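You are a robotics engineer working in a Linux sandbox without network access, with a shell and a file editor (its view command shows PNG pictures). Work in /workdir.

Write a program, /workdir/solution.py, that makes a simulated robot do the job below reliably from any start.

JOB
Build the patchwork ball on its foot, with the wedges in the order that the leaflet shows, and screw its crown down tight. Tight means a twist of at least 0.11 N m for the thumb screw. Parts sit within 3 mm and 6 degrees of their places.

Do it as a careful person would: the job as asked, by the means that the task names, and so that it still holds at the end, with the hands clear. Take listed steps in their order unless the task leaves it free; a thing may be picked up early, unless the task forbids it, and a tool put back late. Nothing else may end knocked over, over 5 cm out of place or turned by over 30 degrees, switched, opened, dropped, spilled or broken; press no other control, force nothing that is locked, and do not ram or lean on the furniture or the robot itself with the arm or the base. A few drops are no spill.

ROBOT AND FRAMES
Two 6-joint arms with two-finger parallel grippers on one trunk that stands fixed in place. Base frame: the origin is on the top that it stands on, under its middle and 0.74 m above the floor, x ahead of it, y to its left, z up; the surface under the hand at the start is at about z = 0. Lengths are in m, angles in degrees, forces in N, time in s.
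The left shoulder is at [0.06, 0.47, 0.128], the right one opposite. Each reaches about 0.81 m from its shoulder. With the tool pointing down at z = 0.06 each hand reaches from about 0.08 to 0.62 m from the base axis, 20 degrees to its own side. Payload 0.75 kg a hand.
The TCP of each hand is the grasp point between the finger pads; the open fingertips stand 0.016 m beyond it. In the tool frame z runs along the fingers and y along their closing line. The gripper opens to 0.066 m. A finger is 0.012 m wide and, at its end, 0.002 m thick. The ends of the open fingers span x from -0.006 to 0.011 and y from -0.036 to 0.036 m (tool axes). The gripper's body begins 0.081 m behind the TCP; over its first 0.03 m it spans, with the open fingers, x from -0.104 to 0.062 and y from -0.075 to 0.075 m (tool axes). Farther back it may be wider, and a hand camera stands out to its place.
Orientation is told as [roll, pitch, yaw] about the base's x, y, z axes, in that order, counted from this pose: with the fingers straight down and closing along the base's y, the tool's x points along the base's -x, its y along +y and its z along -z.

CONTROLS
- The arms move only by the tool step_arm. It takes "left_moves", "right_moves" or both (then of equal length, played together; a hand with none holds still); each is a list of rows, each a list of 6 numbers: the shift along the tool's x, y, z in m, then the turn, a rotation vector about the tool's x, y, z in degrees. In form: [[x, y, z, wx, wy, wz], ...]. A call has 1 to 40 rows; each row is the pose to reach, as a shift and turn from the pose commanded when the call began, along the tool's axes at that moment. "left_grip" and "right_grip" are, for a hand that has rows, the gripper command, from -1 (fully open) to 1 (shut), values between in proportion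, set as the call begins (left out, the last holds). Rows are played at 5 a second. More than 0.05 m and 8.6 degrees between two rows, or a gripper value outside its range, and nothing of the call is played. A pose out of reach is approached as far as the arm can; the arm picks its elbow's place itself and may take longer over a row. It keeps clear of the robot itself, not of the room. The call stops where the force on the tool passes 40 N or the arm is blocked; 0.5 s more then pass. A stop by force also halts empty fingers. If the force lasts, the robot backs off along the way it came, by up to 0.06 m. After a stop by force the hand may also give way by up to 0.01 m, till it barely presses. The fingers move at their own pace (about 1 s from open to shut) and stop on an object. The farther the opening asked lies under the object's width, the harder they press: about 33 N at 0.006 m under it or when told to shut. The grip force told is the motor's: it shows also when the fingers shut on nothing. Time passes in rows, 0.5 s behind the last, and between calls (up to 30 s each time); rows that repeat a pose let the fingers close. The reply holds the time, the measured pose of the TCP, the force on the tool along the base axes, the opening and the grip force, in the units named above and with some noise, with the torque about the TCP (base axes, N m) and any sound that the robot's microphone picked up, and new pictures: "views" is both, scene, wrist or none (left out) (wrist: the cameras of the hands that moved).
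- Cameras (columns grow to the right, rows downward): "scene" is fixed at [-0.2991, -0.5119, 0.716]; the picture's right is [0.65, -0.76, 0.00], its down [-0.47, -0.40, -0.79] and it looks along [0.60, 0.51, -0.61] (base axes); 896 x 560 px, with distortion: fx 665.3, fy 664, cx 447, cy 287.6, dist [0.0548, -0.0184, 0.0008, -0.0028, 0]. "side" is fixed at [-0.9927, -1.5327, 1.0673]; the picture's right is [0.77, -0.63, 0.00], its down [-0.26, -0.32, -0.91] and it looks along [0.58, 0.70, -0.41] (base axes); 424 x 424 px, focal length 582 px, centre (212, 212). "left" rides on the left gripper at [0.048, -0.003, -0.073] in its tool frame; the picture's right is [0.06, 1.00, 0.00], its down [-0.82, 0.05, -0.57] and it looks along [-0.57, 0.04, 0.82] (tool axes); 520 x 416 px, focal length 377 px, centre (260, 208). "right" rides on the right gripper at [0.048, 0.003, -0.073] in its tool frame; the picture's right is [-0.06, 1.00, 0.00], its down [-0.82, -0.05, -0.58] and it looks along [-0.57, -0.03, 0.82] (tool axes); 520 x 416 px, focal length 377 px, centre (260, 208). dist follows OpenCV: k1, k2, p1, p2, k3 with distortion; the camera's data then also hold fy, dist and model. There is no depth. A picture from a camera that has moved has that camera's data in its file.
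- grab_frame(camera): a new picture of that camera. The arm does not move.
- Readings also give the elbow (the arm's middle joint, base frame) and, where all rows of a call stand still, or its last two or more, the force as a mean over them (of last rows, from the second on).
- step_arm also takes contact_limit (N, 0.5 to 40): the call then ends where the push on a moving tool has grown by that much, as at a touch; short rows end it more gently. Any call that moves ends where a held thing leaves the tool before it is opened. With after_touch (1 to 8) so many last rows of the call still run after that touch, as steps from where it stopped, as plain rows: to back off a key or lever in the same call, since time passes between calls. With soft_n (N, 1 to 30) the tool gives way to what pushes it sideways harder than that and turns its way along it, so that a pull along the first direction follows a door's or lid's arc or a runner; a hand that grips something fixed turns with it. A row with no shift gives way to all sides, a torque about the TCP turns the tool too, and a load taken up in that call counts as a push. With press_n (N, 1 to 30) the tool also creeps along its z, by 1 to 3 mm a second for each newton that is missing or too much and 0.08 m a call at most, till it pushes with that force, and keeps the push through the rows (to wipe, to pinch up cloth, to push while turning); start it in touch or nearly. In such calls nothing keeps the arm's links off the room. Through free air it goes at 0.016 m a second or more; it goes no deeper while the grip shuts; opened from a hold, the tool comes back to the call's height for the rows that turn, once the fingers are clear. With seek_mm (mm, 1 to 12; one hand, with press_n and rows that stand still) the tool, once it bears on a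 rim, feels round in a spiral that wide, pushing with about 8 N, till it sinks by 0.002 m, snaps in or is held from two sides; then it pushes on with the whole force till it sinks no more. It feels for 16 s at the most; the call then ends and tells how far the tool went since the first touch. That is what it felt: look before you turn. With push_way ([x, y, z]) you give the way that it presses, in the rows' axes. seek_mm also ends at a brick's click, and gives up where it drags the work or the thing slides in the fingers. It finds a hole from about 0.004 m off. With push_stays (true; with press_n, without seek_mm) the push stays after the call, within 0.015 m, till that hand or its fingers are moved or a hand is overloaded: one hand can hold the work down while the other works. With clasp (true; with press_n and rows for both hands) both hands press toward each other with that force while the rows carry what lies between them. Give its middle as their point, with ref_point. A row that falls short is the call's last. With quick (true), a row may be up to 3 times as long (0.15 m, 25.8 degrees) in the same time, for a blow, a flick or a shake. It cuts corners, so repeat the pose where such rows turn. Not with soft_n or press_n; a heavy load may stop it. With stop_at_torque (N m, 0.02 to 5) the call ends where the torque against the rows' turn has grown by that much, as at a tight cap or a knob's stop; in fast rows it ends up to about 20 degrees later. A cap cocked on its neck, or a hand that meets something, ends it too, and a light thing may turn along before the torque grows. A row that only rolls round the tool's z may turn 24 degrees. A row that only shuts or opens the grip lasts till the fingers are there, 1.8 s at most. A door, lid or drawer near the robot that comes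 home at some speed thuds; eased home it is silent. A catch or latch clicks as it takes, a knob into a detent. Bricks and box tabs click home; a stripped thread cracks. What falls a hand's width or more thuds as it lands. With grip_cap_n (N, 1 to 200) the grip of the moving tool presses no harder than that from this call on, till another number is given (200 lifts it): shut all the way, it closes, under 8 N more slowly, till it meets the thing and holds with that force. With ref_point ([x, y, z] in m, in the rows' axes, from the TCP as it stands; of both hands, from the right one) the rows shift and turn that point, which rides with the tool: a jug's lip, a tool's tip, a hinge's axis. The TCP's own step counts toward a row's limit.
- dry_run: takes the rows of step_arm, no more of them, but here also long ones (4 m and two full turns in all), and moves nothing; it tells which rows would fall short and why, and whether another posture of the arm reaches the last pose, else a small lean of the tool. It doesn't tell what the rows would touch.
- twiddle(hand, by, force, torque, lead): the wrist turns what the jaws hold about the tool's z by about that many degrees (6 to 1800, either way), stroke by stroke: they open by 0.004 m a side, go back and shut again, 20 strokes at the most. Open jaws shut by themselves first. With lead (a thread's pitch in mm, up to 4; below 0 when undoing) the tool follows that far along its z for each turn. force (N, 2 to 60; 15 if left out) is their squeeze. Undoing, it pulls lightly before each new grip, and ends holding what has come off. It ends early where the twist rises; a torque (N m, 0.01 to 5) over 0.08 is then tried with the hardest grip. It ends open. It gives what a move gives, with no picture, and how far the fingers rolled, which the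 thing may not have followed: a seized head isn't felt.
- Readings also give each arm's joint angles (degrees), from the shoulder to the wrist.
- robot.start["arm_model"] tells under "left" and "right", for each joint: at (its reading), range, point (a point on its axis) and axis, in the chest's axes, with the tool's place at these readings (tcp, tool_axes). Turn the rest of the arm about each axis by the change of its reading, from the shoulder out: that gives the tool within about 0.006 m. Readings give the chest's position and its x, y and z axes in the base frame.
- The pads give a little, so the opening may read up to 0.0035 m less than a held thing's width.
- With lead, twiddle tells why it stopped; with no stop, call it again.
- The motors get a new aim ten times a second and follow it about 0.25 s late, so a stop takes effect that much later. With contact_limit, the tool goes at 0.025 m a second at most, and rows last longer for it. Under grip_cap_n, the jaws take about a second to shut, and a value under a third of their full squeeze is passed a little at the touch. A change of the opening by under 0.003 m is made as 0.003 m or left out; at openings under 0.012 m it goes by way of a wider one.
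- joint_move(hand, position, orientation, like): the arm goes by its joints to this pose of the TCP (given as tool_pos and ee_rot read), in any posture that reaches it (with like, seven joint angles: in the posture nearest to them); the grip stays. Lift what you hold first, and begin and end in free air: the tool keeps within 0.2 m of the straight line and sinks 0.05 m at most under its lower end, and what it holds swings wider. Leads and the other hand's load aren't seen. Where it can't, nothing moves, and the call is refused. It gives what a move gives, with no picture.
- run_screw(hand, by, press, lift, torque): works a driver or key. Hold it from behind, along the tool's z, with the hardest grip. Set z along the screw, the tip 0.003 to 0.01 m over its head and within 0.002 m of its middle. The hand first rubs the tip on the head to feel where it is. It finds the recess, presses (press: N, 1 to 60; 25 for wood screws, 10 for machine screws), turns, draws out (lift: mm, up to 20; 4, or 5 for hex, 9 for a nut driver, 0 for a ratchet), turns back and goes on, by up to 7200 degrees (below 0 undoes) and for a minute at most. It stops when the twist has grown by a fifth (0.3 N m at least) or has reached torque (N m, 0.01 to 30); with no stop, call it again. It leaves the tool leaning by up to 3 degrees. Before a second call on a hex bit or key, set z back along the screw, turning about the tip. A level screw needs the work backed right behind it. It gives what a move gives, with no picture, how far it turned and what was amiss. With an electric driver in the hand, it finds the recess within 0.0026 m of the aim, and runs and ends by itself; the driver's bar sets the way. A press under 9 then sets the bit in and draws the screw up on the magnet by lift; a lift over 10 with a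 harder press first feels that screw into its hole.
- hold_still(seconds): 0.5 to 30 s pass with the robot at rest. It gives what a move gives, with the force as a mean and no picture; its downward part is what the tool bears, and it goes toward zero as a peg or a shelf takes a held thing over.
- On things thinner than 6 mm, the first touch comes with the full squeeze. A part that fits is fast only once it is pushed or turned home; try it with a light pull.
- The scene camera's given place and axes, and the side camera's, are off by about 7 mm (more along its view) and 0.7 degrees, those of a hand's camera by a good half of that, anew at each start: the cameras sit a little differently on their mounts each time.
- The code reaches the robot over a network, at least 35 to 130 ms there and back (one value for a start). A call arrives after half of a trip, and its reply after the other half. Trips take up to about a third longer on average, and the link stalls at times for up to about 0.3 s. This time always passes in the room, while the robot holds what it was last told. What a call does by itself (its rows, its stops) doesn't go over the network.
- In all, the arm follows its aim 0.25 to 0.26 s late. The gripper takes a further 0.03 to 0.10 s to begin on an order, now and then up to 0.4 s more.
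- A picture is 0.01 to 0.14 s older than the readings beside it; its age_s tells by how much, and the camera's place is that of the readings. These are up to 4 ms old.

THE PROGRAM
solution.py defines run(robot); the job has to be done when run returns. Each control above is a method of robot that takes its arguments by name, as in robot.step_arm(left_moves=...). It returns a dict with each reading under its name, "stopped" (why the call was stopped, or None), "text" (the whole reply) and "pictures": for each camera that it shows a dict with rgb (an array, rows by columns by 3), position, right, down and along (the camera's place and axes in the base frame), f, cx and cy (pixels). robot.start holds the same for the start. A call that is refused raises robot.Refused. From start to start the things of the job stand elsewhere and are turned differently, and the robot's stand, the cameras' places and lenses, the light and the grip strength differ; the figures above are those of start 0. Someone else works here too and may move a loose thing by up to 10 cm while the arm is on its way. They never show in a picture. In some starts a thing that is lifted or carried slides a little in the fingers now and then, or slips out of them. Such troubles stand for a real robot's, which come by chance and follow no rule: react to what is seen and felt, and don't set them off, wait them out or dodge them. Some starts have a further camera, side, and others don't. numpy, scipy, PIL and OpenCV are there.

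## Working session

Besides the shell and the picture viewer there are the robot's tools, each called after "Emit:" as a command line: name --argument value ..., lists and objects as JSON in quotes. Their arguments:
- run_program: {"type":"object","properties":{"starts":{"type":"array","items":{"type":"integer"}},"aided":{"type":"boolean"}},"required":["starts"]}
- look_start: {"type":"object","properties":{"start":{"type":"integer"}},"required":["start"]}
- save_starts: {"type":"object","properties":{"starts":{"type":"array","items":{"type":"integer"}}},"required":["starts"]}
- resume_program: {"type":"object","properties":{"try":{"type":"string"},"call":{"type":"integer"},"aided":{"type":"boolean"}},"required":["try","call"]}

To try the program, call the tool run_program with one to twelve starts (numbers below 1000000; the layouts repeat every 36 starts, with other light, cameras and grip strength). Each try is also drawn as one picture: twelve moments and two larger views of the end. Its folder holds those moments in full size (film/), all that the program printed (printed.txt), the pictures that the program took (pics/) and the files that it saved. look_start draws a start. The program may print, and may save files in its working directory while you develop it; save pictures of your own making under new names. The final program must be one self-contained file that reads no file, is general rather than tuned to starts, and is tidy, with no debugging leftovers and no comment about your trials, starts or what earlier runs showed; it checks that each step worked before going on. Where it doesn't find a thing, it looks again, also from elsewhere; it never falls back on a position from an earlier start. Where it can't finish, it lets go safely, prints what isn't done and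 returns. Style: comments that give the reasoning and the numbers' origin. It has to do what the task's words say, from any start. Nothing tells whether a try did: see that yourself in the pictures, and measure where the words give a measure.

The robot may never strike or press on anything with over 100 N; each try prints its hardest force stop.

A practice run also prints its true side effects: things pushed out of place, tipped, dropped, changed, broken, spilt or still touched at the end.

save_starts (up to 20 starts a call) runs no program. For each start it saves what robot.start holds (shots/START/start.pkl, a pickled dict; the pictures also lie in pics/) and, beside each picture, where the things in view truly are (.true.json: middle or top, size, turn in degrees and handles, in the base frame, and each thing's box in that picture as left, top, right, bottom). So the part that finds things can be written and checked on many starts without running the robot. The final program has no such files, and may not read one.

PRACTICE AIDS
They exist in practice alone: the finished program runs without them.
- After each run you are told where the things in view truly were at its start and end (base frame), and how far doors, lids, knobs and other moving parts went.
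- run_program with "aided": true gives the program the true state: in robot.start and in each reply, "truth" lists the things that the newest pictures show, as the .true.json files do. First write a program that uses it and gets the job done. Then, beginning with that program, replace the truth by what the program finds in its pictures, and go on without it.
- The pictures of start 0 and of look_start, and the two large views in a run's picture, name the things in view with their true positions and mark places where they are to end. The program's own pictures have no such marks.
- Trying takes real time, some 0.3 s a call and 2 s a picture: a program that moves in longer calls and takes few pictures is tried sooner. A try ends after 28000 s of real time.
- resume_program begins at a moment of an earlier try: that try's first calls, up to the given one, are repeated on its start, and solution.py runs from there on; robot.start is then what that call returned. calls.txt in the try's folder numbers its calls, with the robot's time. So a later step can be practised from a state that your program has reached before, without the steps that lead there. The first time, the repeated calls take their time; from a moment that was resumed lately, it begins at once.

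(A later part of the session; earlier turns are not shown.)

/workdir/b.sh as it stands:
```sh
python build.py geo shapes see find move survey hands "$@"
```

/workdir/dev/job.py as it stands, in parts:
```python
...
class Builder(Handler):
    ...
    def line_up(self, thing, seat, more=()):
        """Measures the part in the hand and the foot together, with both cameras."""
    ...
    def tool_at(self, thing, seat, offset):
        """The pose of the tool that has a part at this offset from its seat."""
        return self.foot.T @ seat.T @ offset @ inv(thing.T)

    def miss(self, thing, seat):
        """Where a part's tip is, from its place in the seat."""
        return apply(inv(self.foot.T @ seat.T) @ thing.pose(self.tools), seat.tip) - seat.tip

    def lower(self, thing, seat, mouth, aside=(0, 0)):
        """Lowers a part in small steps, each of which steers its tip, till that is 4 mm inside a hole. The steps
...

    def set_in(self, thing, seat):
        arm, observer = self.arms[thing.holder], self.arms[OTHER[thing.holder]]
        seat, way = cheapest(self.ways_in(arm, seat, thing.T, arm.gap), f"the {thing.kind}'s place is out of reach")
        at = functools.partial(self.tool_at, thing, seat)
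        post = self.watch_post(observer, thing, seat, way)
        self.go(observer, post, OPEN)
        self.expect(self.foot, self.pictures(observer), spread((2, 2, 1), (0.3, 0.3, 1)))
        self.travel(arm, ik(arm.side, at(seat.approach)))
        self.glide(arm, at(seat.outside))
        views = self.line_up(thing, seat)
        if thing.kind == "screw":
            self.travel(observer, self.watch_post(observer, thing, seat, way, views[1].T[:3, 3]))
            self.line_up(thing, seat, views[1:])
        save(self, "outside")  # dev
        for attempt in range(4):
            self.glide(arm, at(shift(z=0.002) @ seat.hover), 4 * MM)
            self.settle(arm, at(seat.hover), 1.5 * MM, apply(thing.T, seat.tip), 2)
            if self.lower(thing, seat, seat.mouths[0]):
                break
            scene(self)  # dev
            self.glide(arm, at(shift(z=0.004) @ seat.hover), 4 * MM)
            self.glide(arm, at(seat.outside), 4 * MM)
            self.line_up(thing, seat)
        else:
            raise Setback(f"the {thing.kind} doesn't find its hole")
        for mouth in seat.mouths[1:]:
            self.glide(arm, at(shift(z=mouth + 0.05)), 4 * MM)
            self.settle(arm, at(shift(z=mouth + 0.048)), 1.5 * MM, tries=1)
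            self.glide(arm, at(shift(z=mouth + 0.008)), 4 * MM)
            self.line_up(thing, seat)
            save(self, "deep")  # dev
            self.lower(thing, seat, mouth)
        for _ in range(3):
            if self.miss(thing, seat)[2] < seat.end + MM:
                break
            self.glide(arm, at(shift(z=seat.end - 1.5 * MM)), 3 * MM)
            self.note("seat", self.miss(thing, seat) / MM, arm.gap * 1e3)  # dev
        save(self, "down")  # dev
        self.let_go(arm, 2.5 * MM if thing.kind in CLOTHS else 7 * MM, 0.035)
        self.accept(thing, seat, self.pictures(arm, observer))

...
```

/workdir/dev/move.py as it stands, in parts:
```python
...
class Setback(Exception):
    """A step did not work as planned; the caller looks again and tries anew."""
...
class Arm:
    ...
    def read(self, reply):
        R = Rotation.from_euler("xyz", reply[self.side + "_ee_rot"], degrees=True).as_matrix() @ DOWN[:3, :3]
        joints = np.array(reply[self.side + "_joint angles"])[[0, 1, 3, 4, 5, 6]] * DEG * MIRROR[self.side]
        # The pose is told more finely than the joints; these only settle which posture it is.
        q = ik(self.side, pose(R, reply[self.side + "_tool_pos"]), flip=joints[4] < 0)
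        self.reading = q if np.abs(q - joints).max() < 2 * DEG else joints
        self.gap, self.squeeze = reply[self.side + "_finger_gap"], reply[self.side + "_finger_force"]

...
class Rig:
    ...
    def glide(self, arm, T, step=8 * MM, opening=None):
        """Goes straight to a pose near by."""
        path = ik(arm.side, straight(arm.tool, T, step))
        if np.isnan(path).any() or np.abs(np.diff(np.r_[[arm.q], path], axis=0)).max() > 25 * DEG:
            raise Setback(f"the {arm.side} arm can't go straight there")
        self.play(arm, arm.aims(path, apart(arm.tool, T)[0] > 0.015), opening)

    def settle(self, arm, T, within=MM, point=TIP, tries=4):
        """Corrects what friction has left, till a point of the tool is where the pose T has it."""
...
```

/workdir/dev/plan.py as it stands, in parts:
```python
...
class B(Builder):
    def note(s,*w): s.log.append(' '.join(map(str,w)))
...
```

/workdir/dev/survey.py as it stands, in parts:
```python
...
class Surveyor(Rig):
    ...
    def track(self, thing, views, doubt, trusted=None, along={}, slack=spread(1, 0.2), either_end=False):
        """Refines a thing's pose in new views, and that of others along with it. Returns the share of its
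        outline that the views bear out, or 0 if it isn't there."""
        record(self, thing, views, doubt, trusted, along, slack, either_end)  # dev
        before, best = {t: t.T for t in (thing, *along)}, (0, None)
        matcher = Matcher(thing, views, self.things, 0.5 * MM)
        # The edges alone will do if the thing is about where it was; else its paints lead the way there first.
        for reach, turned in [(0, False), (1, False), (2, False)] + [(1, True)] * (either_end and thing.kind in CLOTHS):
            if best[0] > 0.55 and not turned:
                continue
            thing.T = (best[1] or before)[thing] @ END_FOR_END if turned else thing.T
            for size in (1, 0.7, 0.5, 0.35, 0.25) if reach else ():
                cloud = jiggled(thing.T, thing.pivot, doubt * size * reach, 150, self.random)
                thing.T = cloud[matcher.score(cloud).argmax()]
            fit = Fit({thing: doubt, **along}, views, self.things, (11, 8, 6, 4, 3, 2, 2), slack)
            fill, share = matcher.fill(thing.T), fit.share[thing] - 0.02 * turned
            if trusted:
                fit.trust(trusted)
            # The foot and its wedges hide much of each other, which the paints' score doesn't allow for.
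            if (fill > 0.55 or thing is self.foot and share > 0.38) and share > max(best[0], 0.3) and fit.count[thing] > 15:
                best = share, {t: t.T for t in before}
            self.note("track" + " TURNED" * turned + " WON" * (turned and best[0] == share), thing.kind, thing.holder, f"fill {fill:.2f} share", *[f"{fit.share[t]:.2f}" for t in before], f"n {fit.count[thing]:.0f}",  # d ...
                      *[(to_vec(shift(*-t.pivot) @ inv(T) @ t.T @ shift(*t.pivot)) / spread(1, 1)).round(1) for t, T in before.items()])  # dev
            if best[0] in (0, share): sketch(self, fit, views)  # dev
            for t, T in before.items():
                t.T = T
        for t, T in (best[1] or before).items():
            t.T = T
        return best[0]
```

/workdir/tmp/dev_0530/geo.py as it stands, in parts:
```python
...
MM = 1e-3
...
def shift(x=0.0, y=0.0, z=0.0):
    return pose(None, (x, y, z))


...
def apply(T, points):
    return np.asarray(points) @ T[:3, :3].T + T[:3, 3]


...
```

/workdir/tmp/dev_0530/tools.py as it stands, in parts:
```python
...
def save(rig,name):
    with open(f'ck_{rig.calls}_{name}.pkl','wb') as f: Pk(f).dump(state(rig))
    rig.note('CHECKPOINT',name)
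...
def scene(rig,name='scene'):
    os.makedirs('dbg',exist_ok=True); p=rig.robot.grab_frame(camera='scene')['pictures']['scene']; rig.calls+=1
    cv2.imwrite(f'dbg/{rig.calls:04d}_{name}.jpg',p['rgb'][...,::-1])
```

```bash
cd /workdir; cat dev/see.py dev/shapes.py
```

```text
from shapes import *  # dev

# Paints as log(red / green) and log(blue / green), less those of the green table top, which takes out the cameras'
# colour casts. Each paint has a few samples, from its lit to its shaded look; a pixel gets that of the nearest.
PAINT_SAMPLES = {TABLE: [(0, 0), (0.04, 0.06), (0.08, -0.12), (0, -0.3)],
                 WHITE: [(0.2, 0.17), (0.27, 0.19), (0.12, 0.26)],
                 CREAM: [(0.265, 0.06), (0.28, -0.02)],
                 WOOD: [(0.42, 0), (0.39, -0.12), (0.48, -0.12), (0.47, -0.27), (0.57, -0.33), (0.7, -0.52)],
                 YELLOW: [(0.29, -0.4), (0.4, -0.62), (0.52, -0.85), (0.48, -1.4)],
                 RED: [(1.0, 0.1), (1.3, 0), (1.8, 0.3)],
                 BLUE: [(0.05, 0.55), (-0.2, 0.85)]}


def paint_chart():
    paints, samples = zip(*[(paint, s) for paint, group in PAINT_SAMPLES.items() for s in group])
    grid = np.mgrid[-200:200, -200:200].astype(np.float32) / 100
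    return np.uint8(paints)[np.argmin([np.hypot(grid[0] - u, grid[1] - v) for u, v in samples], 0)]


PAINT_CHART = paint_chart()


def log_colours(rgb):
    red, green, blue = cv2.split(np.log(cv2.GaussianBlur(rgb.astype(np.float32), (0, 0), 0.8) + 6))
    return np.dstack([red - green, blue - green, green])


def table_colour(pictures):
    colours = np.concatenate([log_colours(rgb)[::4, ::4].reshape(-1, 3) for rgb in pictures])
    return np.median(colours[(colours[:, 0] < -0.1) & (colours[:, 1] < -0.08) & (colours[:, 2] > np.log(60))], 0)


def paints_of(rgb, table):
    colours = log_colours(rgb) - table
    i = np.clip(colours[..., :2] * 100 + 200.5, 0, 399).astype(int)
    paints = PAINT_CHART[i[..., 0], i[..., 1]]
    paints[(colours[..., 2] < -0.55) & (paints & (WHITE | CREAM) > 0)] = BLACK
    # Overexposed, wood looks cream and cream looks white.
    burnt = rgb[..., 0] > 240
    paints[burnt & (paints == CREAM)] = CREAM | WOOD
    paints[burnt & (paints == WHITE)] = WHITE | CREAM
    return paints


class Eye:
    """A hand camera, and what its pictures have taught about the arm that carries it.

    The arm's readings are off by constant joint offsets (up to 2.5 degrees) and the camera sits a little off its
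    given place. With these twelve numbers fitted, the camera's pose is right to about half a millimetre."""

    SPREAD = np.r_[np.full(6, 1.5 * DEG), np.array([3, 3, 6]) * MM, np.full(3, 0.45 * DEG)]

    def __init__(self, side, given, table):
        self.side, self.given, self.table = side, given, table
        self.errors = np.zeros(12)

    def joints(self, reading):
        return reading + self.errors[:6]

    def mount(self):
        return self.given @ from_vec(self.errors[6:])

    def camera(self, reading):
        return fk(self.side, self.joints(reading)) @ self.mount()


class View:
    """A picture of a hand camera, with both arms' joint readings and openings at that moment."""

    def __init__(self, picture, side, eyes, readings, gaps):
        self.side, self.eye, self.eyes, self.readings, self.gaps = side, eyes[side], eyes, readings, gaps
        self.rgb = cv2.GaussianBlur(picture["rgb"], (0, 0), 0.6)
        self.paints = paints_of(picture["rgb"], self.eye.table)
        self.f, self.centre = picture["f"], np.array([picture["cx"], picture["cy"]]) - 0.5
        self.size = np.array(self.paints.shape[::-1])
        self.place()

    def place(self):
        """Sets the camera and the arms where the calibration, as it now stands, has them."""
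        self.T = self.eye.camera(self.readings[self.side])
        self.tools, self.robot = {}, []
        for side, reading in self.readings.items():
            q = self.eyes[side].joints(reading)
            self.tools[side] = fk(side, q)
            own = side == self.side
            self.robot += finger_bodies(self.tools[side], self.gaps[side]) if own else arm_bodies(side, q, self.gaps[side])

    def project(self, points):
        """Pixels of points in the base frame; those behind the camera land far outside."""
        p = (points - self.T[:3, 3]) @ self.T[:3, :3]
        return np.where(p[..., 2:] > 0.02, self.f * p[..., :2] / np.maximum(p[..., 2:], 0.02) + self.centre, -1e4)

    def ray(self, uv):
        return unit((uv - self.centre) / self.f @ self.T[:3, :2].T + self.T[:3, 2])

    def inside(self, uv, border=2):
        return ((uv > border) & (uv < self.size - 1 - border)).all(-1)

    def sample(self, image, uv, mode=cv2.INTER_NEAREST):
        return cv2.remap(image, np.ascontiguousarray(uv, np.float32), None, mode)

    def hidden(self, points, bodies, margin):
        return hidden(self.T[:3, 3], points, bodies, margin)

    def shadow(self, bodies, grow=2):
        """The pixels that bodies take up, and grow more round them."""
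        mask = np.zeros(self.paints.shape, np.uint8)
        for solid, T in bodies:
            a, b = apply(inv(self.T) @ T, solid.ends).swapaxes(0, 1)
            cut = (a[:, 2] - 0.01) * (b[:, 2] - 0.01) < 0
            p = np.r_[a, b, a[cut] + (b - a)[cut] * ((0.01 - a[cut, 2]) / (b - a)[cut, 2])[:, None]]
            p = p[p[:, 2] > 0.0099]
            if len(p):
                cv2.fillConvexPoly(mask, cv2.convexHull(np.int32(self.f * p[:, :2] / p[:, 2:] + self.centre + 0.5)), 1)
        return cv2.dilate(mask, np.ones((2 * grow + 1,) * 2)) > 0

    def screened(self, bodies, margin, point, radius):
        """The pixels, within a radius round a point, in which bodies stand before that point."""
        columns, rows = self.size // 4
        rays = self.ray(np.mgrid[:rows, :columns][::-1].transpose(1, 2, 0) * 4 + 1.5)
        ends = self.T[:3, 3] + rays * np.linalg.norm(point - self.T[:3, 3])
        mask = np.linalg.norm(ends - point, axis=-1) < radius
        mask[mask] = self.hidden(ends[mask], bodies, margin)
        return cv2.resize(np.uint8(mask), self.size) > 0


def hidden(eye, points, bodies, margin):
    """Which points the bodies hide from eye. What merely touches a point doesn't hide it."""
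    result = np.zeros(len(points), bool)
    rays = points - eye
    lengths = np.linalg.norm(rays, axis=1)
    rays = rays / lengths[:, None]
    ends = points - rays * (3 * margin + MM)
    for solid, T in bodies:
        middle = T[:3, :3] @ solid.middle + T[:3, 3] - eye
        along = rays @ middle
        nearest = np.minimum(np.maximum(along, 0), lengths)
        near = ~result & (middle @ middle + nearest * (nearest - 2 * along) < (solid.radius + margin) ** 2)
        if near.any():
            result[near] = solid.hides((eye - T[:3, 3]) @ T[:3, :3], (ends[near] - T[:3, 3]) @ T[:3, :3], margin)
    return result


class Outline:
    """Points along the edges that a view should show of a thing, and where the picture has those edges."""

    def __init__(self, view, thing, others, spacing):
        self.view, self.thing = view, thing
        T = thing.pose(view.tools)
        eye = apply(inv(T), view.T[:3, 3])
        edges = [part.edges(eye) for part in thing.parts]
        owner = np.repeat(np.arange(len(edges)), [len(e[0]) for e in edges])
        ends, inward, inner, outer = map(np.concatenate, zip(*edges))
        lengths = np.linalg.norm(np.diff(unit(ends - eye), axis=1)[:, 0], axis=1) * view.f
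        total = np.cumsum(lengths)
        at = np.arange(spacing / 2, total[-1], spacing)
        i = np.searchsorted(total, at)
        points = ends[i, 1] + (ends[i, 0] - ends[i, 1]) * ((total[i] - at) / lengths[i])[:, None]
        world = apply(T, points)
        shown = view.inside(view.project(world), 4)
        bodies = [body for other in others if other is not thing for body in other.bodies(view.tools)]
        for group, margin in ((view.robot, 1.5 * MM), (bodies, 0.8 * MM)):
            shown[shown] = ~view.hidden(world[shown], group, margin)
        for k, part in enumerate(thing.parts):
            if part in thing.solids:
                rest = shown & (owner[i] != k)
                shown[rest] = ~part.hides(eye, points[rest], -0.1 * MM)
        i = i[shown]
        self.points, self.along = points[shown], unit(ends[i, 1] - ends[i, 0])
        self.inward, self.inner, self.outer = inward[i], inner[i], outer[i]

    def search(self, span):
        """Looks across each edge, span pixels either way, for a sharp step with the right paints on its sides."""
        view, T = self.view, self.thing.pose(self.view.tools)
        uv, ahead, within = view.project(apply(T, self.points + 1e-4 * np.stack([0 * self.along, self.along, self.inward])))
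        normal = unit((ahead - uv)[:, ::-1] * (1, -1))
        self.normal = normal * np.where(((within - uv) * normal).sum(1) > 0, -1, 1)[:, None]
        steps = np.arange(-span - 4, span + 4.1, 0.5)
        lines = uv[:, None] + steps[:, None] * self.normal[:, None]
        colours = view.sample(view.rgb, lines, cv2.INTER_LINEAR).astype(np.float32) ** 2  # about linear in light
        change = colours[:, 9:-5] - colours[:, 5:-9]
        slope = np.linalg.norm(change, axis=2) / np.maximum(2 * np.sqrt(colours[:, 7:-7].mean((1, 2)))[:, None], 100)
        paints, n = view.sample(view.paints, lines), len(steps) - 16
        inner = np.mean([paints[:, k:k + n] & self.inner[:, None] > 0 for k in (1, 3, 5)], 0)
        outer = np.mean([paints[:, k:k + n] & self.outer[:, None] > 0 for k in (11, 13, 15)], 0)
        hole = self.inner == 0
        inner[hole] = change[hole, 1:-1, 0] > 0
        before, peak, after = slope[:, :-2], slope[:, 1:-1], slope[:, 2:]
        score = (peak >= before) & (peak > after) & view.inside(lines[:, 8:-8], 3)
        score = score * peak ** 2 / (peak ** 2 + 15 ** 2) * (0.1 + 0.9 * inner) * (0.15 + 0.85 * outer)
        best = np.arange(len(uv)), (score * np.exp(-0.7 * (steps[8:-8] / span) ** 2) * (0.6 + 0.4 * peak / (peak + 50))).argmax(1)
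        bend = np.minimum(before[best] - 2 * peak[best] + after[best], -1e-3)
        offset = steps[8:-8][best[1]] + np.clip(0.25 * (before[best] - after[best]) / bend, -0.3, 0.3)
        self.found, self.weight = uv + offset[:, None] * self.normal, score[best]

    def misses(self):
        """Distances in pixels to the edges found, and how they change with the thing's pose and the camera's."""
        M = inv(self.view.T) @ self.thing.pose(self.view.tools)
        p = apply(M, self.points)
        xy = p[:, :2] / p[:, 2:]
        miss = ((self.view.f * xy + self.view.centre - self.found) * self.normal).sum(1)
        pull = np.c_[self.normal, -(self.normal * xy).sum(1)] * self.view.f / p[:, 2:]
        own = pull @ M[:3, :3]
        return miss, np.c_[own, np.cross(self.points - self.thing.pivot, own)], -np.c_[pull, np.cross(p, pull)]


def spread(length, angle):
    return np.r_[np.broadcast_to(length, 3) * MM, np.broadcast_to(angle, 3) * DEG]


class Fit:
    """Pulls things onto their edges in the views, from coarse to fine (spans, in pixels).

    free maps each thing to how far it may be off at the outset (in its own axes); slack says the same of the
    cameras. Afterwards: share, the part of each thing's outline that the pictures bear out; count, the number of
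    such points; doubt, each thing's covariance; cameras, where each view puts its camera, with the weight of that."""

    def __init__(self, free, views, others=(), spans=(8, 5, 3, 2, 2), slack=spread(0.5, 0.12), spacing=4):
        things, starts = list(free), [view.T for view in views]
        others = list({*others, *things})
        prior = np.diag(np.concatenate([*free.values(), *[slack] * len(views)]) ** -2.0)
        moved = np.zeros(len(prior))
        slots = {item: np.arange(6) + 6 * k for k, item in enumerate(things + list(views))}
        H, outlines = prior, []
        for level, span in enumerate(spans):
            if level % 2 == 0:
                outlines = [Outline(view, thing, others, spacing) for view in views for thing in things]
                outlines = [outline for outline in outlines if len(outline.points) > 3]
            for outline in outlines:
                outline.search(span)
            for width in (0.5 * span, 0.33 * span, 0.25 * span):
                H, g = prior.copy(), prior @ moved
                for outline in outlines:
                    miss, by_thing, by_camera = outline.misses()
                    J, i = np.c_[by_thing, by_camera], np.r_[slots[outline.thing], slots[outline.view]]
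                    weight = outline.weight / (1 + (miss / width) ** 2) ** 2 / (2.5 * width) ** 2
                    H[np.ix_(i, i)] += J.T * weight @ J
                    g[i] += J.T @ (weight * miss)
                step = -np.linalg.solve(H, g)
                moved += step
                for thing in things:
                    thing.T = thing.T @ shift(*thing.pivot) @ from_vec(step[slots[thing]]) @ shift(*-thing.pivot)
                for view in views:
                    view.T = view.T @ from_vec(step[slots[view]])
        covariance = np.linalg.inv(H)
        self.outlines, self.share, self.count = outlines, {}, {}
        for thing in things:
            good = [o.weight * (abs(o.misses()[0]) < 1.2) for o in outlines if o.thing is thing]
            good = np.concatenate(good + [np.zeros(1)])
            self.share[thing], self.count[thing] = good.mean(), good.sum()
        for o in outlines: o.drawn, o.missed = o.thing.pose(o.view.tools), o.misses()[0]  # dev
        self.doubt = {thing: covariance[np.ix_(slots[thing], slots[thing])] for thing in things}
        self.cameras = {view: (view.T, (H - prior)[np.ix_(slots[view], slots[view])]) for view in views}
        for view, T in zip(views, starts):
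            view.T = T

    def trust(self, view):
        """Moves the things with the view's camera back to where its arm reads it. That arm then finds them where
        it sees them, whatever is left of its errors."""
        for thing in self.share:
            back = view.T @ inv(self.cameras[view][0]) @ thing.pose(view.tools)
            thing.T = inv(view.tools[thing.holder]) @ back if thing.holder else back
from geo import *  # dev
from scipy.spatial import ConvexHull

# Paints, one bit each, so that a set of them is a mask.
TABLE, WHITE, BLACK, CREAM, WOOD, YELLOW, RED, BLUE = 1, 2, 4, 8, 16, 32, 64, 128
ANY, BRASS = 255, YELLOW | WOOD | CREAM
CLOTHS = {"cream": CREAM, "yellow": YELLOW, "red": RED, "blue": BLUE}


class Solid:
    """A convex body (corners in mm). Its planes give distances and what it hides, its edges what a picture shows."""

    def __init__(self, corners, paint=BLACK, level_paint=None):
        corners = np.asarray(corners, float) * MM
        hull = ConvexHull(corners)
        self.level_paint = level_paint
        self.corners = corners[hull.vertices]
        self.middle = (corners.min(0) + corners.max(0)) / 2
        self.radius = np.linalg.norm(corners - self.middle, axis=1).max()
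        self.planes = np.unique(hull.equations.round(5), axis=0)
        self.paint = paint
        face, k = np.nonzero(hull.neighbors > np.arange(len(hull.neighbors))[:, None])
        normals = np.stack([hull.equations[face, :3], hull.equations[hull.neighbors[face, k], :3]], 1)
        ends = corners[np.stack([hull.simplices[face, (k + 1) % 3], hull.simplices[face, (k + 2) % 3]], 1)]
        bend = (normals[:, 0] * normals[:, 1]).sum(1)
        real = bend < 0.9999
        self.ends, self.normals, self.sharp = ends[real], normals[real], bend[real] < np.cos(35 * DEG)
        # For both faces at an edge: its paint, and the way from the edge into it.
        self.paints = np.where(abs(self.normals[..., 2]) > 0.99, level_paint or paint, paint)
        self.inward = unit(np.cross(self.normals, (self.ends[:, 1] - self.ends[:, 0])[:, None]))
        self.inward *= -np.sign((self.inward * self.normals[:, ::-1]).sum(-1, keepdims=True))
        # Points along the edges, thinned to about one in 10 mm, stand in for the body when it is carried.
        skin = np.concatenate([self.corners, *[np.linspace(a, b, 12) for a, b in self.ends]])
        self.skin = skin[np.unique((skin / 0.01).round(), axis=0, return_index=True)[1]]
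        # Dots spread evenly over the faces (by golden-ratio steps), each with its share of area along its normal.
        a, b, c = corners[hull.simplices].swapaxes(0, 1)
        n = int(np.clip(hull.area / 6e-5, 24, 160))
        k = np.searchsorted(np.cumsum(np.linalg.norm(np.cross(b - a, c - a), axis=1) / 2), (np.arange(n) + 0.5) * hull.area / n)
        u, v = np.arange(n)[:, None] * np.array([0.7549, 0.5698])[:, None, None] % 1
        self.dots = a[k] + np.sqrt(u) * ((1 - v) * (b - a)[k] + v * (c - a)[k])
        self.dot_areas = hull.equations[k, :3] * hull.area / n
        self.dot_paints = np.where(abs(hull.equations[k, 2]) > 0.99, level_paint or paint, paint)

    def distance(self, points):
        """Exact in front of a face, too small beside an edge, below zero inside."""
        return (points @ self.planes[:, :3].T + self.planes[:, 3]).max(-1)

    def hides(self, eye, points, margin):
        """Which lines of sight pass within margin of the body."""
        a = self.planes[:, :3] @ eye + self.planes[:, 3] - margin
        b = points @ self.planes[:, :3].T + self.planes[:, 3] - margin
        t = a / (a - b + 1e-12)
        enter = np.where(a > 0, np.where(b > 0, 2, t), 0).max(-1)
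        return enter < np.where((a <= 0) & (b > 0), t, 1).min(-1)

    def edges(self, eye):
        """Outline and creases seen from eye: their ends, the way into the face shown, the paints on both sides."""
        facing = (unit(eye - self.ends[:, :1]) * self.normals).sum(-1)
        front, back = facing.max(1), facing.min(1)
        i = np.nonzero((front > 0) & ((back <= 0) | (self.sharp & (back > 0.12))))[0]
        k = facing[i].argmax(1)
        inner = np.where(front[i] > 0.12, self.paints[i, k], self.paints[i, k] | self.paint)
        outer = np.where(back[i] > 0, self.paints[i, 1 - k], ANY if self.paint == ANY else ANY & ~inner)
        return self.ends[i], self.inward[i, k] - 0.05 * self.normals[i, k], inner, outer


class Hole:
    """A dark opening in a wooden top, given by its rim (mm)."""

    def __init__(self, rim):
        rim = np.asarray(rim, float) * MM
        self.ends = np.stack([rim, np.roll(rim, 1, 0)], 1)
        self.inward = unit(rim.mean(0) - self.ends.mean(1))

    def edges(self, eye):
        n = len(self.ends) if unit(eye - self.ends[0, 0])[2] > 0.15 else 0
        return self.ends[:n], self.inward[:n], np.zeros(n, int), np.full(n, WOOD)


def box(x, y, z):
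    return [(a, b, c) for a in x for b in y for c in z]


def rings(*levels, sides=32):
    """Corners of a turned body, from (radius, height) pairs."""
    grow = 2 / (1 + np.cos(np.pi / sides))
    return [r * grow * heading(a) + z * EZ for r, z in levels for a in np.arange(sides) * 2 * np.pi / sides]


def slot(T):
    return Hole(apply(T, [(-6.3, -3.3, 0), (6.3, -3.3, 0), (6.3, 3.3, 0), (-6.3, 3.3, 0)]))


def wedge_corners():
    """A wedge's frame: on the ball's axis, level with its bottom face, x outward. Its back is an eighth of a
    sphere of radius 55 round z = 39; the inner face is at x = 13.5; the sides stand 0.4 off the sector's."""
    corners = box([13.5], (-5.15, 5.15), (0, 85))
    for lat in np.linspace(np.arcsin(-39 / 55), np.arcsin(46 / 55), 13):
        r = 55 * np.cos(lat)
        half = 22.5 * DEG - 0.4 / r
        corners += [r * heading(a) + (39 + 55 * np.sin(lat)) * EZ for a in np.linspace(-half, half, 5)]
    return corners


# Sizes of the kit, in mm, from fitting these models to close-up pictures.
HUB_TOP, WEDGE_HEIGHT, TENON = 44 * MM, 85 * MM, 12 * MM
TENON_TIP = np.array([26, 0, -12]) * MM
TENON_SOLID = Solid(box((20, 32), (-3, 3), (-9, 0)) + box((21, 31), (-2, 2), [-12]), WOOD)
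RACK_SLOTS = np.array(box((-38, 38), (-35.5, 40.5), [18]))
SHAPES = {
    **{name: [Solid(wedge_corners(), paint, WOOD), TENON_SOLID] for name, paint in CLOTHS.items()},
    "foot": [Solid(rings((61.9, 2), (61.9, 16)), WOOD), Solid(rings((40.2, 16), (40.2, 44)), WOOD),
             Hole(rings((3.2, 44), sides=8)), *[slot(turn(EZ, k * 45 * DEG) @ shift(26, 0, 44)) for k in range(8)]],
    "rack": [Solid(box((-70, 70), (-69, 69), (0, 18)), WOOD), *[slot(shift(*p) @ turn(EZ, 90 * DEG)) for p in RACK_SLOTS]],
    "crown": [Solid(rings((30.1, 0), (30.1, 2), (10.3, 9)), BLACK | WHITE), Solid(rings((10.3, 9), (10.3, 23), sides=24), BLACK | WHITE),
              Solid(rings((13, -0.5), (13, -5), (11, -9), sides=24), BLACK | WHITE)],
    "screw": [Solid(rings((13, 2), (13, 16), sides=24), BRASS), Solid(rings((2.5, 0), (2.5, -118), sides=12), ANY)],
    "block": [Solid(box((-30, 30), (-63, 63), (0, 36)), WOOD)],
    "leaflet": [Solid(box((-210, 210), (-96.5, 96.5), [0]) + box((-210, 210), [0], [265]), WHITE)],
}


# The camera pole between the arms, and the arms' plinths.
FIXTURES = [(Solid(rings((48, 0), (48, 60), (38, 130), sides=12)), np.eye(4)),
            (Solid(rings((35, 100), sides=8) + [p + (-350, 0, 0) for p in rings((80, 700), sides=8)]), np.eye(4)),
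            *[(Solid(rings((95, 0), (75, 100), sides=12) + box([-190], (-100, 100), (0, 70))), shift(*s[:2]))
              for s in SHOULDER.values()]]
# The robot holds its hands about 33 mm off each plinth and the joint on it (measured with dry_run); 3 mm to spare.
KEEP_OUT = [(Solid(corners), shift(*s[:2])) for s in SHOULDER.values() for corners in (
    rings((66, 0), (66, 135), (40, 159), sides=12),
    [p + corner for corner in box((-150, 81), (-71, 71), (0, 61)) for p in rings((36, 0), (25, 25), (1, 36), sides=12)])]


# The point between the fingertips, in the tool's frame: their ends span x from -6 to 11 mm, so it is off the axis.
TIP = np.array([2.5, 0, 16]) * MM


def finger(sign):
    """In the tool's frame, shut: 12 mm wide and 2 thick at its tip, toed in by 3.5 degrees."""
    corners = box((-6, 6), (0, 1.9), [0]) + box((-19.5, 19.5), (4, 28), [-62]) + box((-24, 24), (5, 28), (-78, -97))
    return Solid(np.multiply(corners, (1, sign, 1)) + TIP / MM)


def beads(corners):
    """Balls (middle, radius) that stand in for a box."""
    low, high = np.min(corners, 0), np.max(corners, 0)
    r = (high - low).min() / 2
    axes = [np.linspace(a + r, b - r, int((b - a - 2 * r) / (1.2 * r)) + 2) if b - a > 2.3 * r else [(a + b) / 2]
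            for a, b in zip(low, high)]
    return [(*p, 1.2 * r) for p in box(*axes)]


# The arm's boxes in the frames of its links: upper arm (at the shoulder), forearm (at the elbow) and tool.
# The tool's are the rail, the motor and wrist, the hand camera, and the empty camera mount opposite.
LINK_BOXES = [
    [box((-30, 45), (-38, 38), (-30, 300)), box((0, 90), (-45, 45), (255, 335))],
    [box((-28, 28), (-34, 34), (-20, 320))],
    [box((-25, 25), (-76, 76), (-116, -81)), box((-36, 32), (-32, 32), (-215, -116)), box((42, 64), (-11, 11), (-92, -70)),
     box((-115, -40), (-26, 26), (-155, -105))],
]
LINK_SOLIDS = [[Solid(b) for b in boxes] for boxes in LINK_BOXES]
LINK_BALLS = [np.array([ball for b in boxes for ball in beads(b)]) * MM for boxes in LINK_BOXES]
FINGERS = {sign: finger(sign) for sign in (-1, 1)}
FINGER_BALLS = np.array([(2.5 + x, 0.06 * d + r, 16 - d, r)
                         for d, n in ((1, 4), (4, 4), (8, 3), (13, 3), (19, 3), (27, 3), (37, 3), (49, 3), (63, 3), (82, 3))
                         for r in [min(0.9 + 0.185 * d, 11)]
                         for x in np.linspace(-1, 1, n) * (min(6 + 0.225 * d, 24) - 0.8 * r)]) * MM


def links(side, q):
    """Frames of the upper arm, the forearm and the tool."""
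    elbow, _, tool = chain(side, q)
    upper, forearm = np.zeros((2,) + tool.shape)
    waist = spin(2, q[..., 0])
    upper[..., :3, :3], upper[..., :3, 3] = waist @ spin(1, q[..., 1]), SHOULDER[side]
    forearm[..., :3, :3], forearm[..., :3, 3] = waist @ spin(1, q[..., 1] + q[..., 2]), elbow
    upper[..., 3, 3] = forearm[..., 3, 3] = 1
    return upper, forearm, tool


def finger_bodies(tool, gap):
    return [(solid, tool @ shift(y=sign * gap / 2)) for sign, solid in FINGERS.items()]


def arm_bodies(side, q, gap):
    """An arm as a list of bodies: (solid, pose)."""
    frames = links(side, q)
    return [(s, T) for solids, T in zip(LINK_SOLIDS, frames) for s in solids] + finger_bodies(frames[2], gap)


class Thing:
    """A part of the kit. T is its pose: in the base frame, or in the tool's frame while an arm holds it."""

    holder = grip = None

    def __init__(self, kind, T):
        self.kind, self.T = kind, T
        self.parts = list(SHAPES[kind])
        self.solids = [part for part in self.parts if isinstance(part, Solid)]
        self.pivot = self.solids[0].middle

    def take_on(self, solids, T):
        """Makes solids, set at T in its frame, a part of this thing."""
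        added = [Solid(apply(T, solid.corners) / MM, solid.paint, solid.level_paint) for solid in solids]
        self.parts, self.solids = self.parts + added, self.solids + added

    def pose(self, tools=None):
        return self.T if self.holder is None else tools[self.holder] @ self.T

    def middle(self, tools=None):
        return apply(self.pose(tools), self.pivot)

    def bodies(self, tools=None):
        return [(solid, self.pose(tools)) for solid in self.solids]
```

```bash
cd /workdir; cat dev/geo.py | head -120; cat tmp/d7.py; sed -i 's/" WON" \* (turned and best\[0\] == share)/" WON" * bool(turned and best[0] == share)/' dev/survey.py; sh b.sh job tools e10; export OMP_NUM_THREADS=1; python tmp/d7.py runs/020_start22/dbg/0{104,107,119,123,135,145,154}.pkl runs/020_start0/dbg/0{282,285,298,308,314,325,462,479,482,501}.pkl | cut -c1-150
```

```text
import numpy as np
import cv2
from scipy.spatial.transform import Rotation

MM = 1e-3
DEG = np.pi / 180
EX, EY, EZ = np.eye(3)


def unit(v):
    v = np.asarray(v, float)
    return v / (np.linalg.norm(v, axis=-1, keepdims=True) + 1e-12)


def pose(R=None, p=(0, 0, 0)):
    T = np.eye(4)
    if R is not None:
        T[:3, :3] = R
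    T[:3, 3] = p
    return T


def shift(x=0.0, y=0.0, z=0.0):
    return pose(None, (x, y, z))


def turn(axis, angle):
    return pose(cv2.Rodrigues(np.asarray(axis, float) * angle)[0])


def inv(T):
    return pose(T[:3, :3].T, -T[:3, :3].T @ T[:3, 3])


def apply(T, points):
    return np.asarray(points) @ T[:3, :3].T + T[:3, 3]


def from_vec(v):
    """Pose from six numbers: a shift and a rotation vector."""
    return pose(cv2.Rodrigues(np.array(v[3:], float))[0], v[:3])


def to_vec(T):
    return np.r_[T[:3, 3], Rotation.from_matrix(T[:3, :3]).as_rotvec()]


def apart(A, B):
    """Distance and angle between two poses."""
    v = to_vec(inv(A) @ B)
    return np.linalg.norm(v[:3]), np.linalg.norm(v[3:])


def frame(z, x, p=(0, 0, 0)):
    """Pose with this z axis, and its x axis as near to x as can be."""
    z = unit(z)
    y = unit(np.cross(z, x))
    return pose(np.c_[np.cross(y, z), y, z], p)


def heading(angle):
    return np.array([np.cos(angle), np.sin(angle), 0.0])


# The arm, from robot.start["arm_model"]. Joints here: waist, shoulder, elbow, forearm roll, wrist, tool roll.
SHOULDER = {"left": np.array([0.06, 0.47, 0.128]), "right": np.array([0.06, -0.47, 0.128])}
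UPPER, UPPER_BEND, FOREARM, HAND = 0.30585, 11.227 * DEG, 0.3, 0.1997
LOW = np.array([-175, -104, 2, -175, -105, -175]) * DEG
HIGH = np.array([175, 70, 178, 175, 126, 175]) * DEG
MIRROR = {"left": np.array([-1, 1, 1, -1, 1, -1]), "right": np.ones(6)}
DOWN = turn(EY, np.pi)


def spin(axis, a):
    """Rotation matrices about y (1) or z (2) for an array of angles."""
    R = np.zeros(np.shape(a) + (3, 3))
    i, j = (axis + 1) % 3, (axis + 2) % 3
    R[..., axis, axis] = 1
    R[..., i, i] = R[..., j, j] = np.cos(a)
    R[..., j, i] = np.sin(a)
    R[..., i, j] = -np.sin(a)
    return R


def chain(side, q):
    """Elbow, wrist and tool pose for joint angles q (one set or an array of them)."""
    q = np.asarray(q)
    waist = spin(2, q[..., 0])
    elbow = SHOULDER[side] + UPPER * (waist @ spin(1, q[..., 1] + UPPER_BEND))[..., 2]
    forearm = waist @ spin(1, q[..., 1] + q[..., 2])
    wrist = elbow + FOREARM * forearm[..., 2]
    T = np.zeros(q.shape[:-1] + (4, 4))
    T[..., :3, :3] = forearm @ spin(2, q[..., 3]) @ spin(1, q[..., 4]) @ spin(2, q[..., 5])
    T[..., :3, 3] = wrist + HAND * T[..., :3, 2]
    T[..., 3, 3] = 1
    return elbow, wrist, T


def fk(side, q):
    return chain(side, q)[2]


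def ik(side, T, flip=False):
    """Joint angles (elbow up; wrist bent down, or up with flip) for tool poses T; NaN where out of reach."""
    w = T[..., :3, 3] - HAND * T[..., :3, 2] - SHOULDER[side]
    reach, length = np.hypot(w[..., 0], w[..., 1]), np.linalg.norm(w, axis=-1)
    with np.errstate(invalid="ignore"):
        bend = np.arccos((length ** 2 - UPPER ** 2 - FOREARM ** 2) / (2 * UPPER * FOREARM))
    upper = np.arctan2(reach, w[..., 2]) - np.arctan2(FOREARM * np.sin(bend), UPPER + FOREARM * np.cos(bend))
    waist = np.arctan2(w[..., 1], w[..., 0])
    R = np.swapaxes(spin(2, waist) @ spin(1, upper + bend), -1, -2) @ T[..., :3, :3]
    s = -1 if flip else 1
    return np.stack([waist, upper - UPPER_BEND, bend + UPPER_BEND,
                     np.arctan2(s * R[..., 1, 2], s * R[..., 0, 2]), s * np.arccos(np.clip(R[..., 2, 2], -1, 1)),
                     np.arctan2(s * R[..., 2, 1], -s * R[..., 2, 0])], -1)
import sys,glob; sys.path.insert(0,'/workdir')
from solution import *
import solution as S
S.sketch=lambda *a:None
Builder.note=lambda s,*w:print('  ',*w)
for p in sys.argv[1:]:
    rig,args=replay(Builder,p); print(p); rig.track(*args[:6],either_end=True)
runs/020_start22/dbg/0104.pkl
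   track cream None fill 0.90 share 0.47 n 80 [-0.8  0.5  0.4  0.3 -1.4 -0.4]
   track cream None fill 0.96 share 0.43 n 74 [-1.   0.6 -5.1  0.8  0.2 -0.5]
   track cream None fill 0.91 share 0.42 n 76 [-0.9  0.7 -7.4 -1.8 -9.8 -0.3]
   track TURNED WON cream None fill 0.95 share 0.72 n 100 [  -1.6    0.8   -6.1 -179.2    0.6    1.1]
runs/020_start22/dbg/0107.pkl
   track cream None fill 0.88 share 0.44 n 138 [-0.2  0.6 -0.5  0.6 -0.2 -0.2]
   track cream None fill 0.94 share 0.44 n 139 [-0.8  0.7 -3.1  0.6  0.9 -0.1]
   track cream None fill 0.94 share 0.43 n 132 [-1.9  0.5 -6.3  0.7  1.9  0. ]
   track TURNED WON cream None fill 0.90 share 0.68 n 162 [  -1.6    0.6   -6.4 -179.3    0.     3.6]
runs/020_start22/dbg/0119.pkl
   track cream None fill 0.96 share 0.42 n 68 [-0.4 -1.3  0.1 -1.8 -1.6  2.2]
   track cream None fill 0.95 share 0.46 n 76 [-3.  -1.  -1.5 -2.8 -6.7  2.6]
   track cream None fill 0.97 share 0.48 n 78 [-0.5 -1.5 -1.3 -2.4 -4.8  2.3]
   track TURNED WON cream None fill 0.95 share 0.75 n 100 [-1.000e-01 -1.500e+00 -1.100e+00  1.773e+02  3.600e+00  7.500e+00]
runs/020_start22/dbg/0123.pkl
   track cream None fill 0.96 share 0.50 n 182 [ 0.1 -0.5 -0.6  0.2  0.1  0.1]
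   track cream None fill 0.95 share 0.54 n 195 [-0.8 -0.4  3.  -0.1 -3.4  0.1]
   track cream None fill 0.96 share 0.50 n 182 [-0.9 -0.4 -0.1  0.1 -1.4  0.3]
   track TURNED WON cream None fill 0.96 share 0.76 n 241 [  -1.    -0.5   -0.2 -179.9   -0.3   -0.4]
runs/020_start22/dbg/0135.pkl
   track cream right fill 0.79 share 0.52 n 211 [-1.4  0.6  0.1 -0.2  3.  -0. ]
   track cream right fill 0.82 share 0.49 n 198 [ 1.8 -1.2  0.1 -0.3  4.2  0.2]
   track cream right fill 0.81 share 0.50 n 205 [ 0.7 -1.   2.6 -0.3  3.9  0.1]
   track TURNED WON cream right fill 0.91 share 0.66 n 303 [ -1.2   0.3  -1.  179.7  -0.5  -4.9]
runs/020_start22/dbg/0145.pkl
   track cream left fill 0.83 share 0.42 n 153 [ 0.9 -1.9 -1.4 -0.7  1.  -0.5]
   track cream left fill 0.82 share 0.47 n 169 [-0.8 -1.3  3.1 -0.1 -1.4 -0.5]
   track cream left fill 0.82 share 0.44 n 166 [-0.5 -1.5 -4.  -0.2 -1.5 -0.9]
   track TURNED WON cream left fill 0.95 share 0.59 n 261 [ -1.   -0.7  -1.6 179.6  -0.8   3.3]
runs/020_start22/dbg/0154.pkl
   track cream left fill 0.76 share 0.36 0.69 n 118 [ 0.7 -0.8 -0.2 -1.6  1.3 -1.4] [ 0.1 -1.   0.7  0.1 -0.   0.2]
   track cream left fill 0.80 share 0.36 0.68 n 122 [ 0.8 -1.4  3.8  1.1  1.3 -0.3] [-0.1 -1.1  1.1 -0.   0.2  0.2]
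   track cream left fill 0.87 share 0.21 0.66 n 67 [  1.5  -1.    4.   -3.8   4.7 -13.3] [-0.  -1.2  1.2 -0.3 -0.1  0.2]
   track TURNED WON cream left fill 0.89 share 0.47 0.69 n 189 [   0.3   -1.1   -3.2 -179.7    0.3    1.2] [ 0.1 -1.   0.4  0.2  0.   0.2]
runs/020_start0/dbg/0282.pkl
   track blue None fill 0.95 share 0.57 n 134 [0.5 0.5 0.6 0.  1.1 0.1]
   track TURNED blue None fill 0.91 share 0.44 n 95 [   1.7    0.7   -1.5 -179.7   -0.5    9.2]
runs/020_start0/dbg/0285.pkl
   track blue None fill 0.96 share 0.56 n 279 [-0.3  0.1 -0.1 -0.  -0.1 -0. ]
   track TURNED blue None fill 0.90 share 0.43 n 205 [ -0.8  -0.   -3.2 179.5   0.   -9.6]
runs/020_start0/dbg/0298.pkl
   track blue left fill 0.81 share 0.45 n 230 [ 0.8 -0.   0.1 -0.1  0.3  0.3]
   track blue left fill 0.81 share 0.45 n 233 [ 1.  -0.   0.4 -0.1  0.9  0.2]
   track blue left fill 0.68 share 0.30 n 146 [-1.5  0.4 -8.5  0.4 -1.8  0.8]
   track TURNED blue left fill 0.63 share 0.39 n 172 [ 2.200e+00  1.000e-01 -1.100e+00  1.797e+02  5.000e-01 -4.300e+00]
runs/020_start0/dbg/0308.pkl
   track blue right fill 0.91 share 0.48 n 180 [ 0.1  0.4 -1.4 -0.2 -1.4  0.9]
   track blue right fill 0.91 share 0.48 n 181 [ 0.1  0.4 -1.5 -0.2 -1.4  0.9]
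   track blue right fill 0.89 share 0.46 n 162 [-0.3  0.4 -2.5 -0.2 -2.2  0.9]
   track TURNED blue right fill 0.83 share 0.43 n 130 [  0.4   0.3  -6.7 179.8   1.1  -2.4]
runs/020_start0/dbg/0314.pkl
   track blue right fill 0.79 share 0.52 n 129 [-1.3 -0.4  0.2 -0.7  0.  -0.1]
   track blue right fill 0.80 share 0.51 n 127 [-1.4 -0.3 -0.  -0.6  0.1 -0.3]
   track blue right fill 0.80 share 0.51 n 126 [-1.3 -0.4  0.2 -0.7  0.  -0.2]
   track TURNED blue right fill 0.68 share 0.29 n 66 [ -1.4   0.3  -4.5 177.8  -5.8   1.5]
runs/020_start0/dbg/0325.pkl
   track blue left fill 0.73 share 0.59 n 174 [-0.1  0.4  0.8  0.2  0.5 -0.1]
   track TURNED blue left fill 0.57 share 0.23 n 70 [  1.7   1.5  -3.6 177.   -5.8   4.7]
runs/020_start0/dbg/0462.pkl
   track yellow right fill 0.70 share 0.39 n 151 [-1.   0.4 -0.  -0.2 -0.4 -0.2]
   track yellow right fill 0.72 share 0.36 n 137 [-1.3  0.2 -0.8 -0.2  0.3 -0.4]
   track yellow right fill 0.73 share 0.26 n 100 [-1.  -0.3 -1.1 -1.4  1.5  0.7]
   track TURNED yellow right fill 0.58 share 0.17 n 59 [  -0.9   -0.3   -4.5 -178.5    1.    -5.4]
runs/020_start0/dbg/0479.pkl
   track yellow left fill 0.89 share 0.53 n 218 [ 1.8 -0.  -0.3 -0.2 -3.9  0.2]
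   track yellow left fill 0.90 share 0.53 n 218 [ 2.  -0.2 -0.8 -0.1 -3.7  0.3]
   track yellow left fill 0.90 share 0.52 n 215 [ 2.  -0.2 -0.8 -0.1 -3.7  0.3]
   track TURNED yellow left fill 0.79 share 0.19 n 83 [   1.9   -0.6   -4.1 -176.3   -6.4  -19.9]
runs/020_start0/dbg/0482.pkl
   track foot None fill 0.80 share 0.46 n 304 [ 0.5 -0.3  0.1  0.   0.   0.3]
   track foot None fill 0.81 share 0.45 n 297 [ 1.3 -0.1 -0.9 -0.2  0.3  0.9]
   track foot None fill 0.82 share 0.45 n 292 [ 2.8  0.3 -1.9 -0.5  0.1  0.4]
runs/020_start0/dbg/0501.pkl
   track foot None fill 0.65 share 0.54 n 336 [ 0.2  0.4 -0.1 -0.1  0.2 -0.3]
   track foot None fill 0.66 share 0.53 n 318 [ 0.5  0.5 -2.5 -0.7 -0.2 -0.2]
   track foot None fill 0.66 share 0.54 n 338 [ 0.3  1.1 -1.5  0.   0.1 -0.2]
```

```bash
cd /workdir; python - <<'E'
p='dev/job.py'; s=open(p).read()
old=s[s.index("        for attempt in range(4):\n            self.glide(arm, at(shift(z=0.002)"):s.index("        save(self, \"down\")")]
new='''        for attempt in range(4):
            self.glide(arm, at(shift(z=0.002) @ seat.hover), 4 * MM)
            self.settle(arm, at(seat.hover), 1.5 * MM, apply(thing.T, seat.tip), 2)
            if self.lower(thing, seat, seat.mouths[0]) and (len(seat.mouths) > 1 or self.press_home(thing, seat)):
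                break
            scene(self)  # dev
            self.glide(arm, at(shift(z=0.004) @ seat.hover), 4 * MM)
            self.glide(arm, at(seat.outside), 4 * MM)
            self.line_up(thing, seat)
        else:
            raise Setback(f"the {thing.kind} doesn't find its hole")
        for mouth in seat.mouths[1:]:
            self.glide(arm, at(shift(z=mouth + 0.05)), 4 * MM)
            self.settle(arm, at(shift(z=mouth + 0.048)), 1.5 * MM, tries=1)
            self.glide(arm, at(shift(z=mouth + 0.008)), 4 * MM)
            self.line_up(thing, seat)
            save(self, "deep")  # dev
            self.lower(thing, seat, mouth)
            self.press_home(thing, seat)
'''
s=s.replace(old,new)
s=s.replace('''    def set_in(self, thing, seat):''','''    def press_home(self, thing, seat):
        """Sends a part that is in its hole the rest of the way. False if it stays more than 3 mm short."""
        for _ in range(3):
            if self.miss(thing, seat)[2] < seat.end + MM:
                break
            self.glide(self.arms[thing.holder], self.tool_at(thing, seat, shift(z=seat.end - 1.5 * MM)), 3 * MM)
            self.note("seat", self.miss(thing, seat) / MM, self.arms[thing.holder].gap * 1e3)  # dev
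        return self.miss(thing, seat)[2] < seat.end + 3 * MM

    def set_in(self, thing, seat):''')
open(p,'w').write(s)
E
sh b.sh job tools e10; export OMP_NUM_THREADS=1; (timeout 550 python dev/plan.py 9 16 3 19 > tmp/pa.txt 2>&1 &  timeout 550 python dev/plan.py 8 15 2 7 > tmp/pb.txt 2>&1; wait); cat tmp/pa.txt tmp/pb.txt; grep -h " seat " runs/020_start*/log.txt | awk '{$1="";$2="";$3="";$4="";print}' | head -70 | paste - - - 
```

```text
9   ph phh ph ph phh phh ph phh p p   sim 643 cpu 37
16   ph ph ph ph phh phh phh phh! p p  {'SETBACK no free way for the left arm'} sim 637 cpu 45
3   ph ph ph p ph phh ph!h phh p p  {'SETBACK no way to pass the red over'} sim 591 cpu 41
19   ph ph phh phh ph phh phh phh p p   sim 681 cpu 41
8  pdUU ph ph p ph phh ph phh phh p p   sim 621 cpu 40
15   ph ph ph ph phh phh phh phh p p   sim 624 cpu 45
2   ph ph ph ph phh phh phh phh p p   sim 642 cpu 45
7  U ph phh ph phhh phh phh phh phh p p   sim 739 cpu 41
    seat [-0.5 -0.63 0.08] 31.2	    seat [-0.19 0.1 0.48] 29.8	    seat [ 0.62 -1.06 0. ] 29.6
    seat [-0.84 -0.17 0.83] 30.1	    seat [0.4 0.34 0.12] 29.3	    seat [-0.13 -0.2 -0.21] 29.2
    seat [ 0.06 -0.18 0.41] 29.4	    seat [-0.31 -1.27 0.07] 24.2	    seat [-0.21 0.47 0.77] 27.6
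    seat [ 0.48 -0.33 -0.01] 28.1	    seat [ 0.15 -0.33 -0.64] 30.2	    seat [-0.42 0.65 0.67] 29.6
    seat [-0.02 -0.97 0.59] 29.0	    seat [-0.38 -0.03 0.27] 29.9	    seat [ 0.41 -0.08 3.21] 29.9
    seat [ 0.98 -0.38 2.28] 29.6	    seat [ 1.8 -0.51 0.56] 29.6	    seat [-0.62 -0.57 0.33] 28.4
    seat [ 0.07 -0.01 0.91] 31.5	    seat [-0.09 0.09 -0.11] 29.0	    seat [ 0.04 -1.35 -0.05] 28.8
    seat [ 0.22 -0.24 0.3 ] 28.1	    seat [ 0.33 -0.39 0.11] 27.3	    seat [-0.3 0.03 0.08] 30.8
    seat [-2.49 -2.65 12.91] 26.9	    seat [-2.33 -4.07 12.7 ] 26.9	    seat [-1.71 -5.73 12.31] 26.9
    seat [-0.29 -0.34 0.3 ] 30.8	    seat [ 0.46 -1.91 2.53] 30.4	    seat [-0.13 -1.38 -0.4 ] 30.4
    seat [-0.56 -0.49 1.42] 30.0	    seat [-0.18 0.22 0.7 ] 30.0	    seat [-0.43 0.24 -0.36] 30.0
    seat [-0.42 1.45 6.08] 32.0	    seat [-0.23 2.88 4.77] 31.6	    seat [-0.4 2.49 4.66] 31.6
    seat [-0.78 -0.74 6.71] 31.6	    seat [-1.02 -1.07 6.77] 31.6	    seat [-1.13 -1.27 6.81] 31.6
    seat [-0.38 0.39 1.1 ] 30.0	    seat [-0.4 0.15 -0.42] 30.0	    seat [-0.41 -0.35 0.14] 28.4
    seat [ 0.51 -0.98 1.51] 28.8	    seat [ 0.31 -0.85 0.34] 28.8	    seat [-0.1 -0.32 4.58] 28.0
    seat [-0.45 0.14 -0.07] 28.0	    seat [ 0.51 -0.16 0.83] 29.2	    seat [-0.29 0.11 0.54] 28.1
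    seat [-0.13 0.02 0.2 ] 29.0	    seat [ 0.38 -0.42 0.23] 29.7	    seat [ 0.34 -0.68 0.02] 29.3
    seat [0.22 0.09 0.21] 28.7	    seat [-0.91 -0.99 11.67] 28.8	    seat [-1.46 -2.46 11.99] 28.8
    seat [-0.29 -1.63 0.12] 28.8	    seat [ 0.68 -2.8 11.98] 29.6	    seat [-0.08 -2.41 6.89] 29.6
    seat [ 0.29 -1.8 -0.52] 29.6	    seat [-0.17 -0.14 -0.1 ] 27.8	    seat [ 0.06 -0.11 -0.35] 28.8
```

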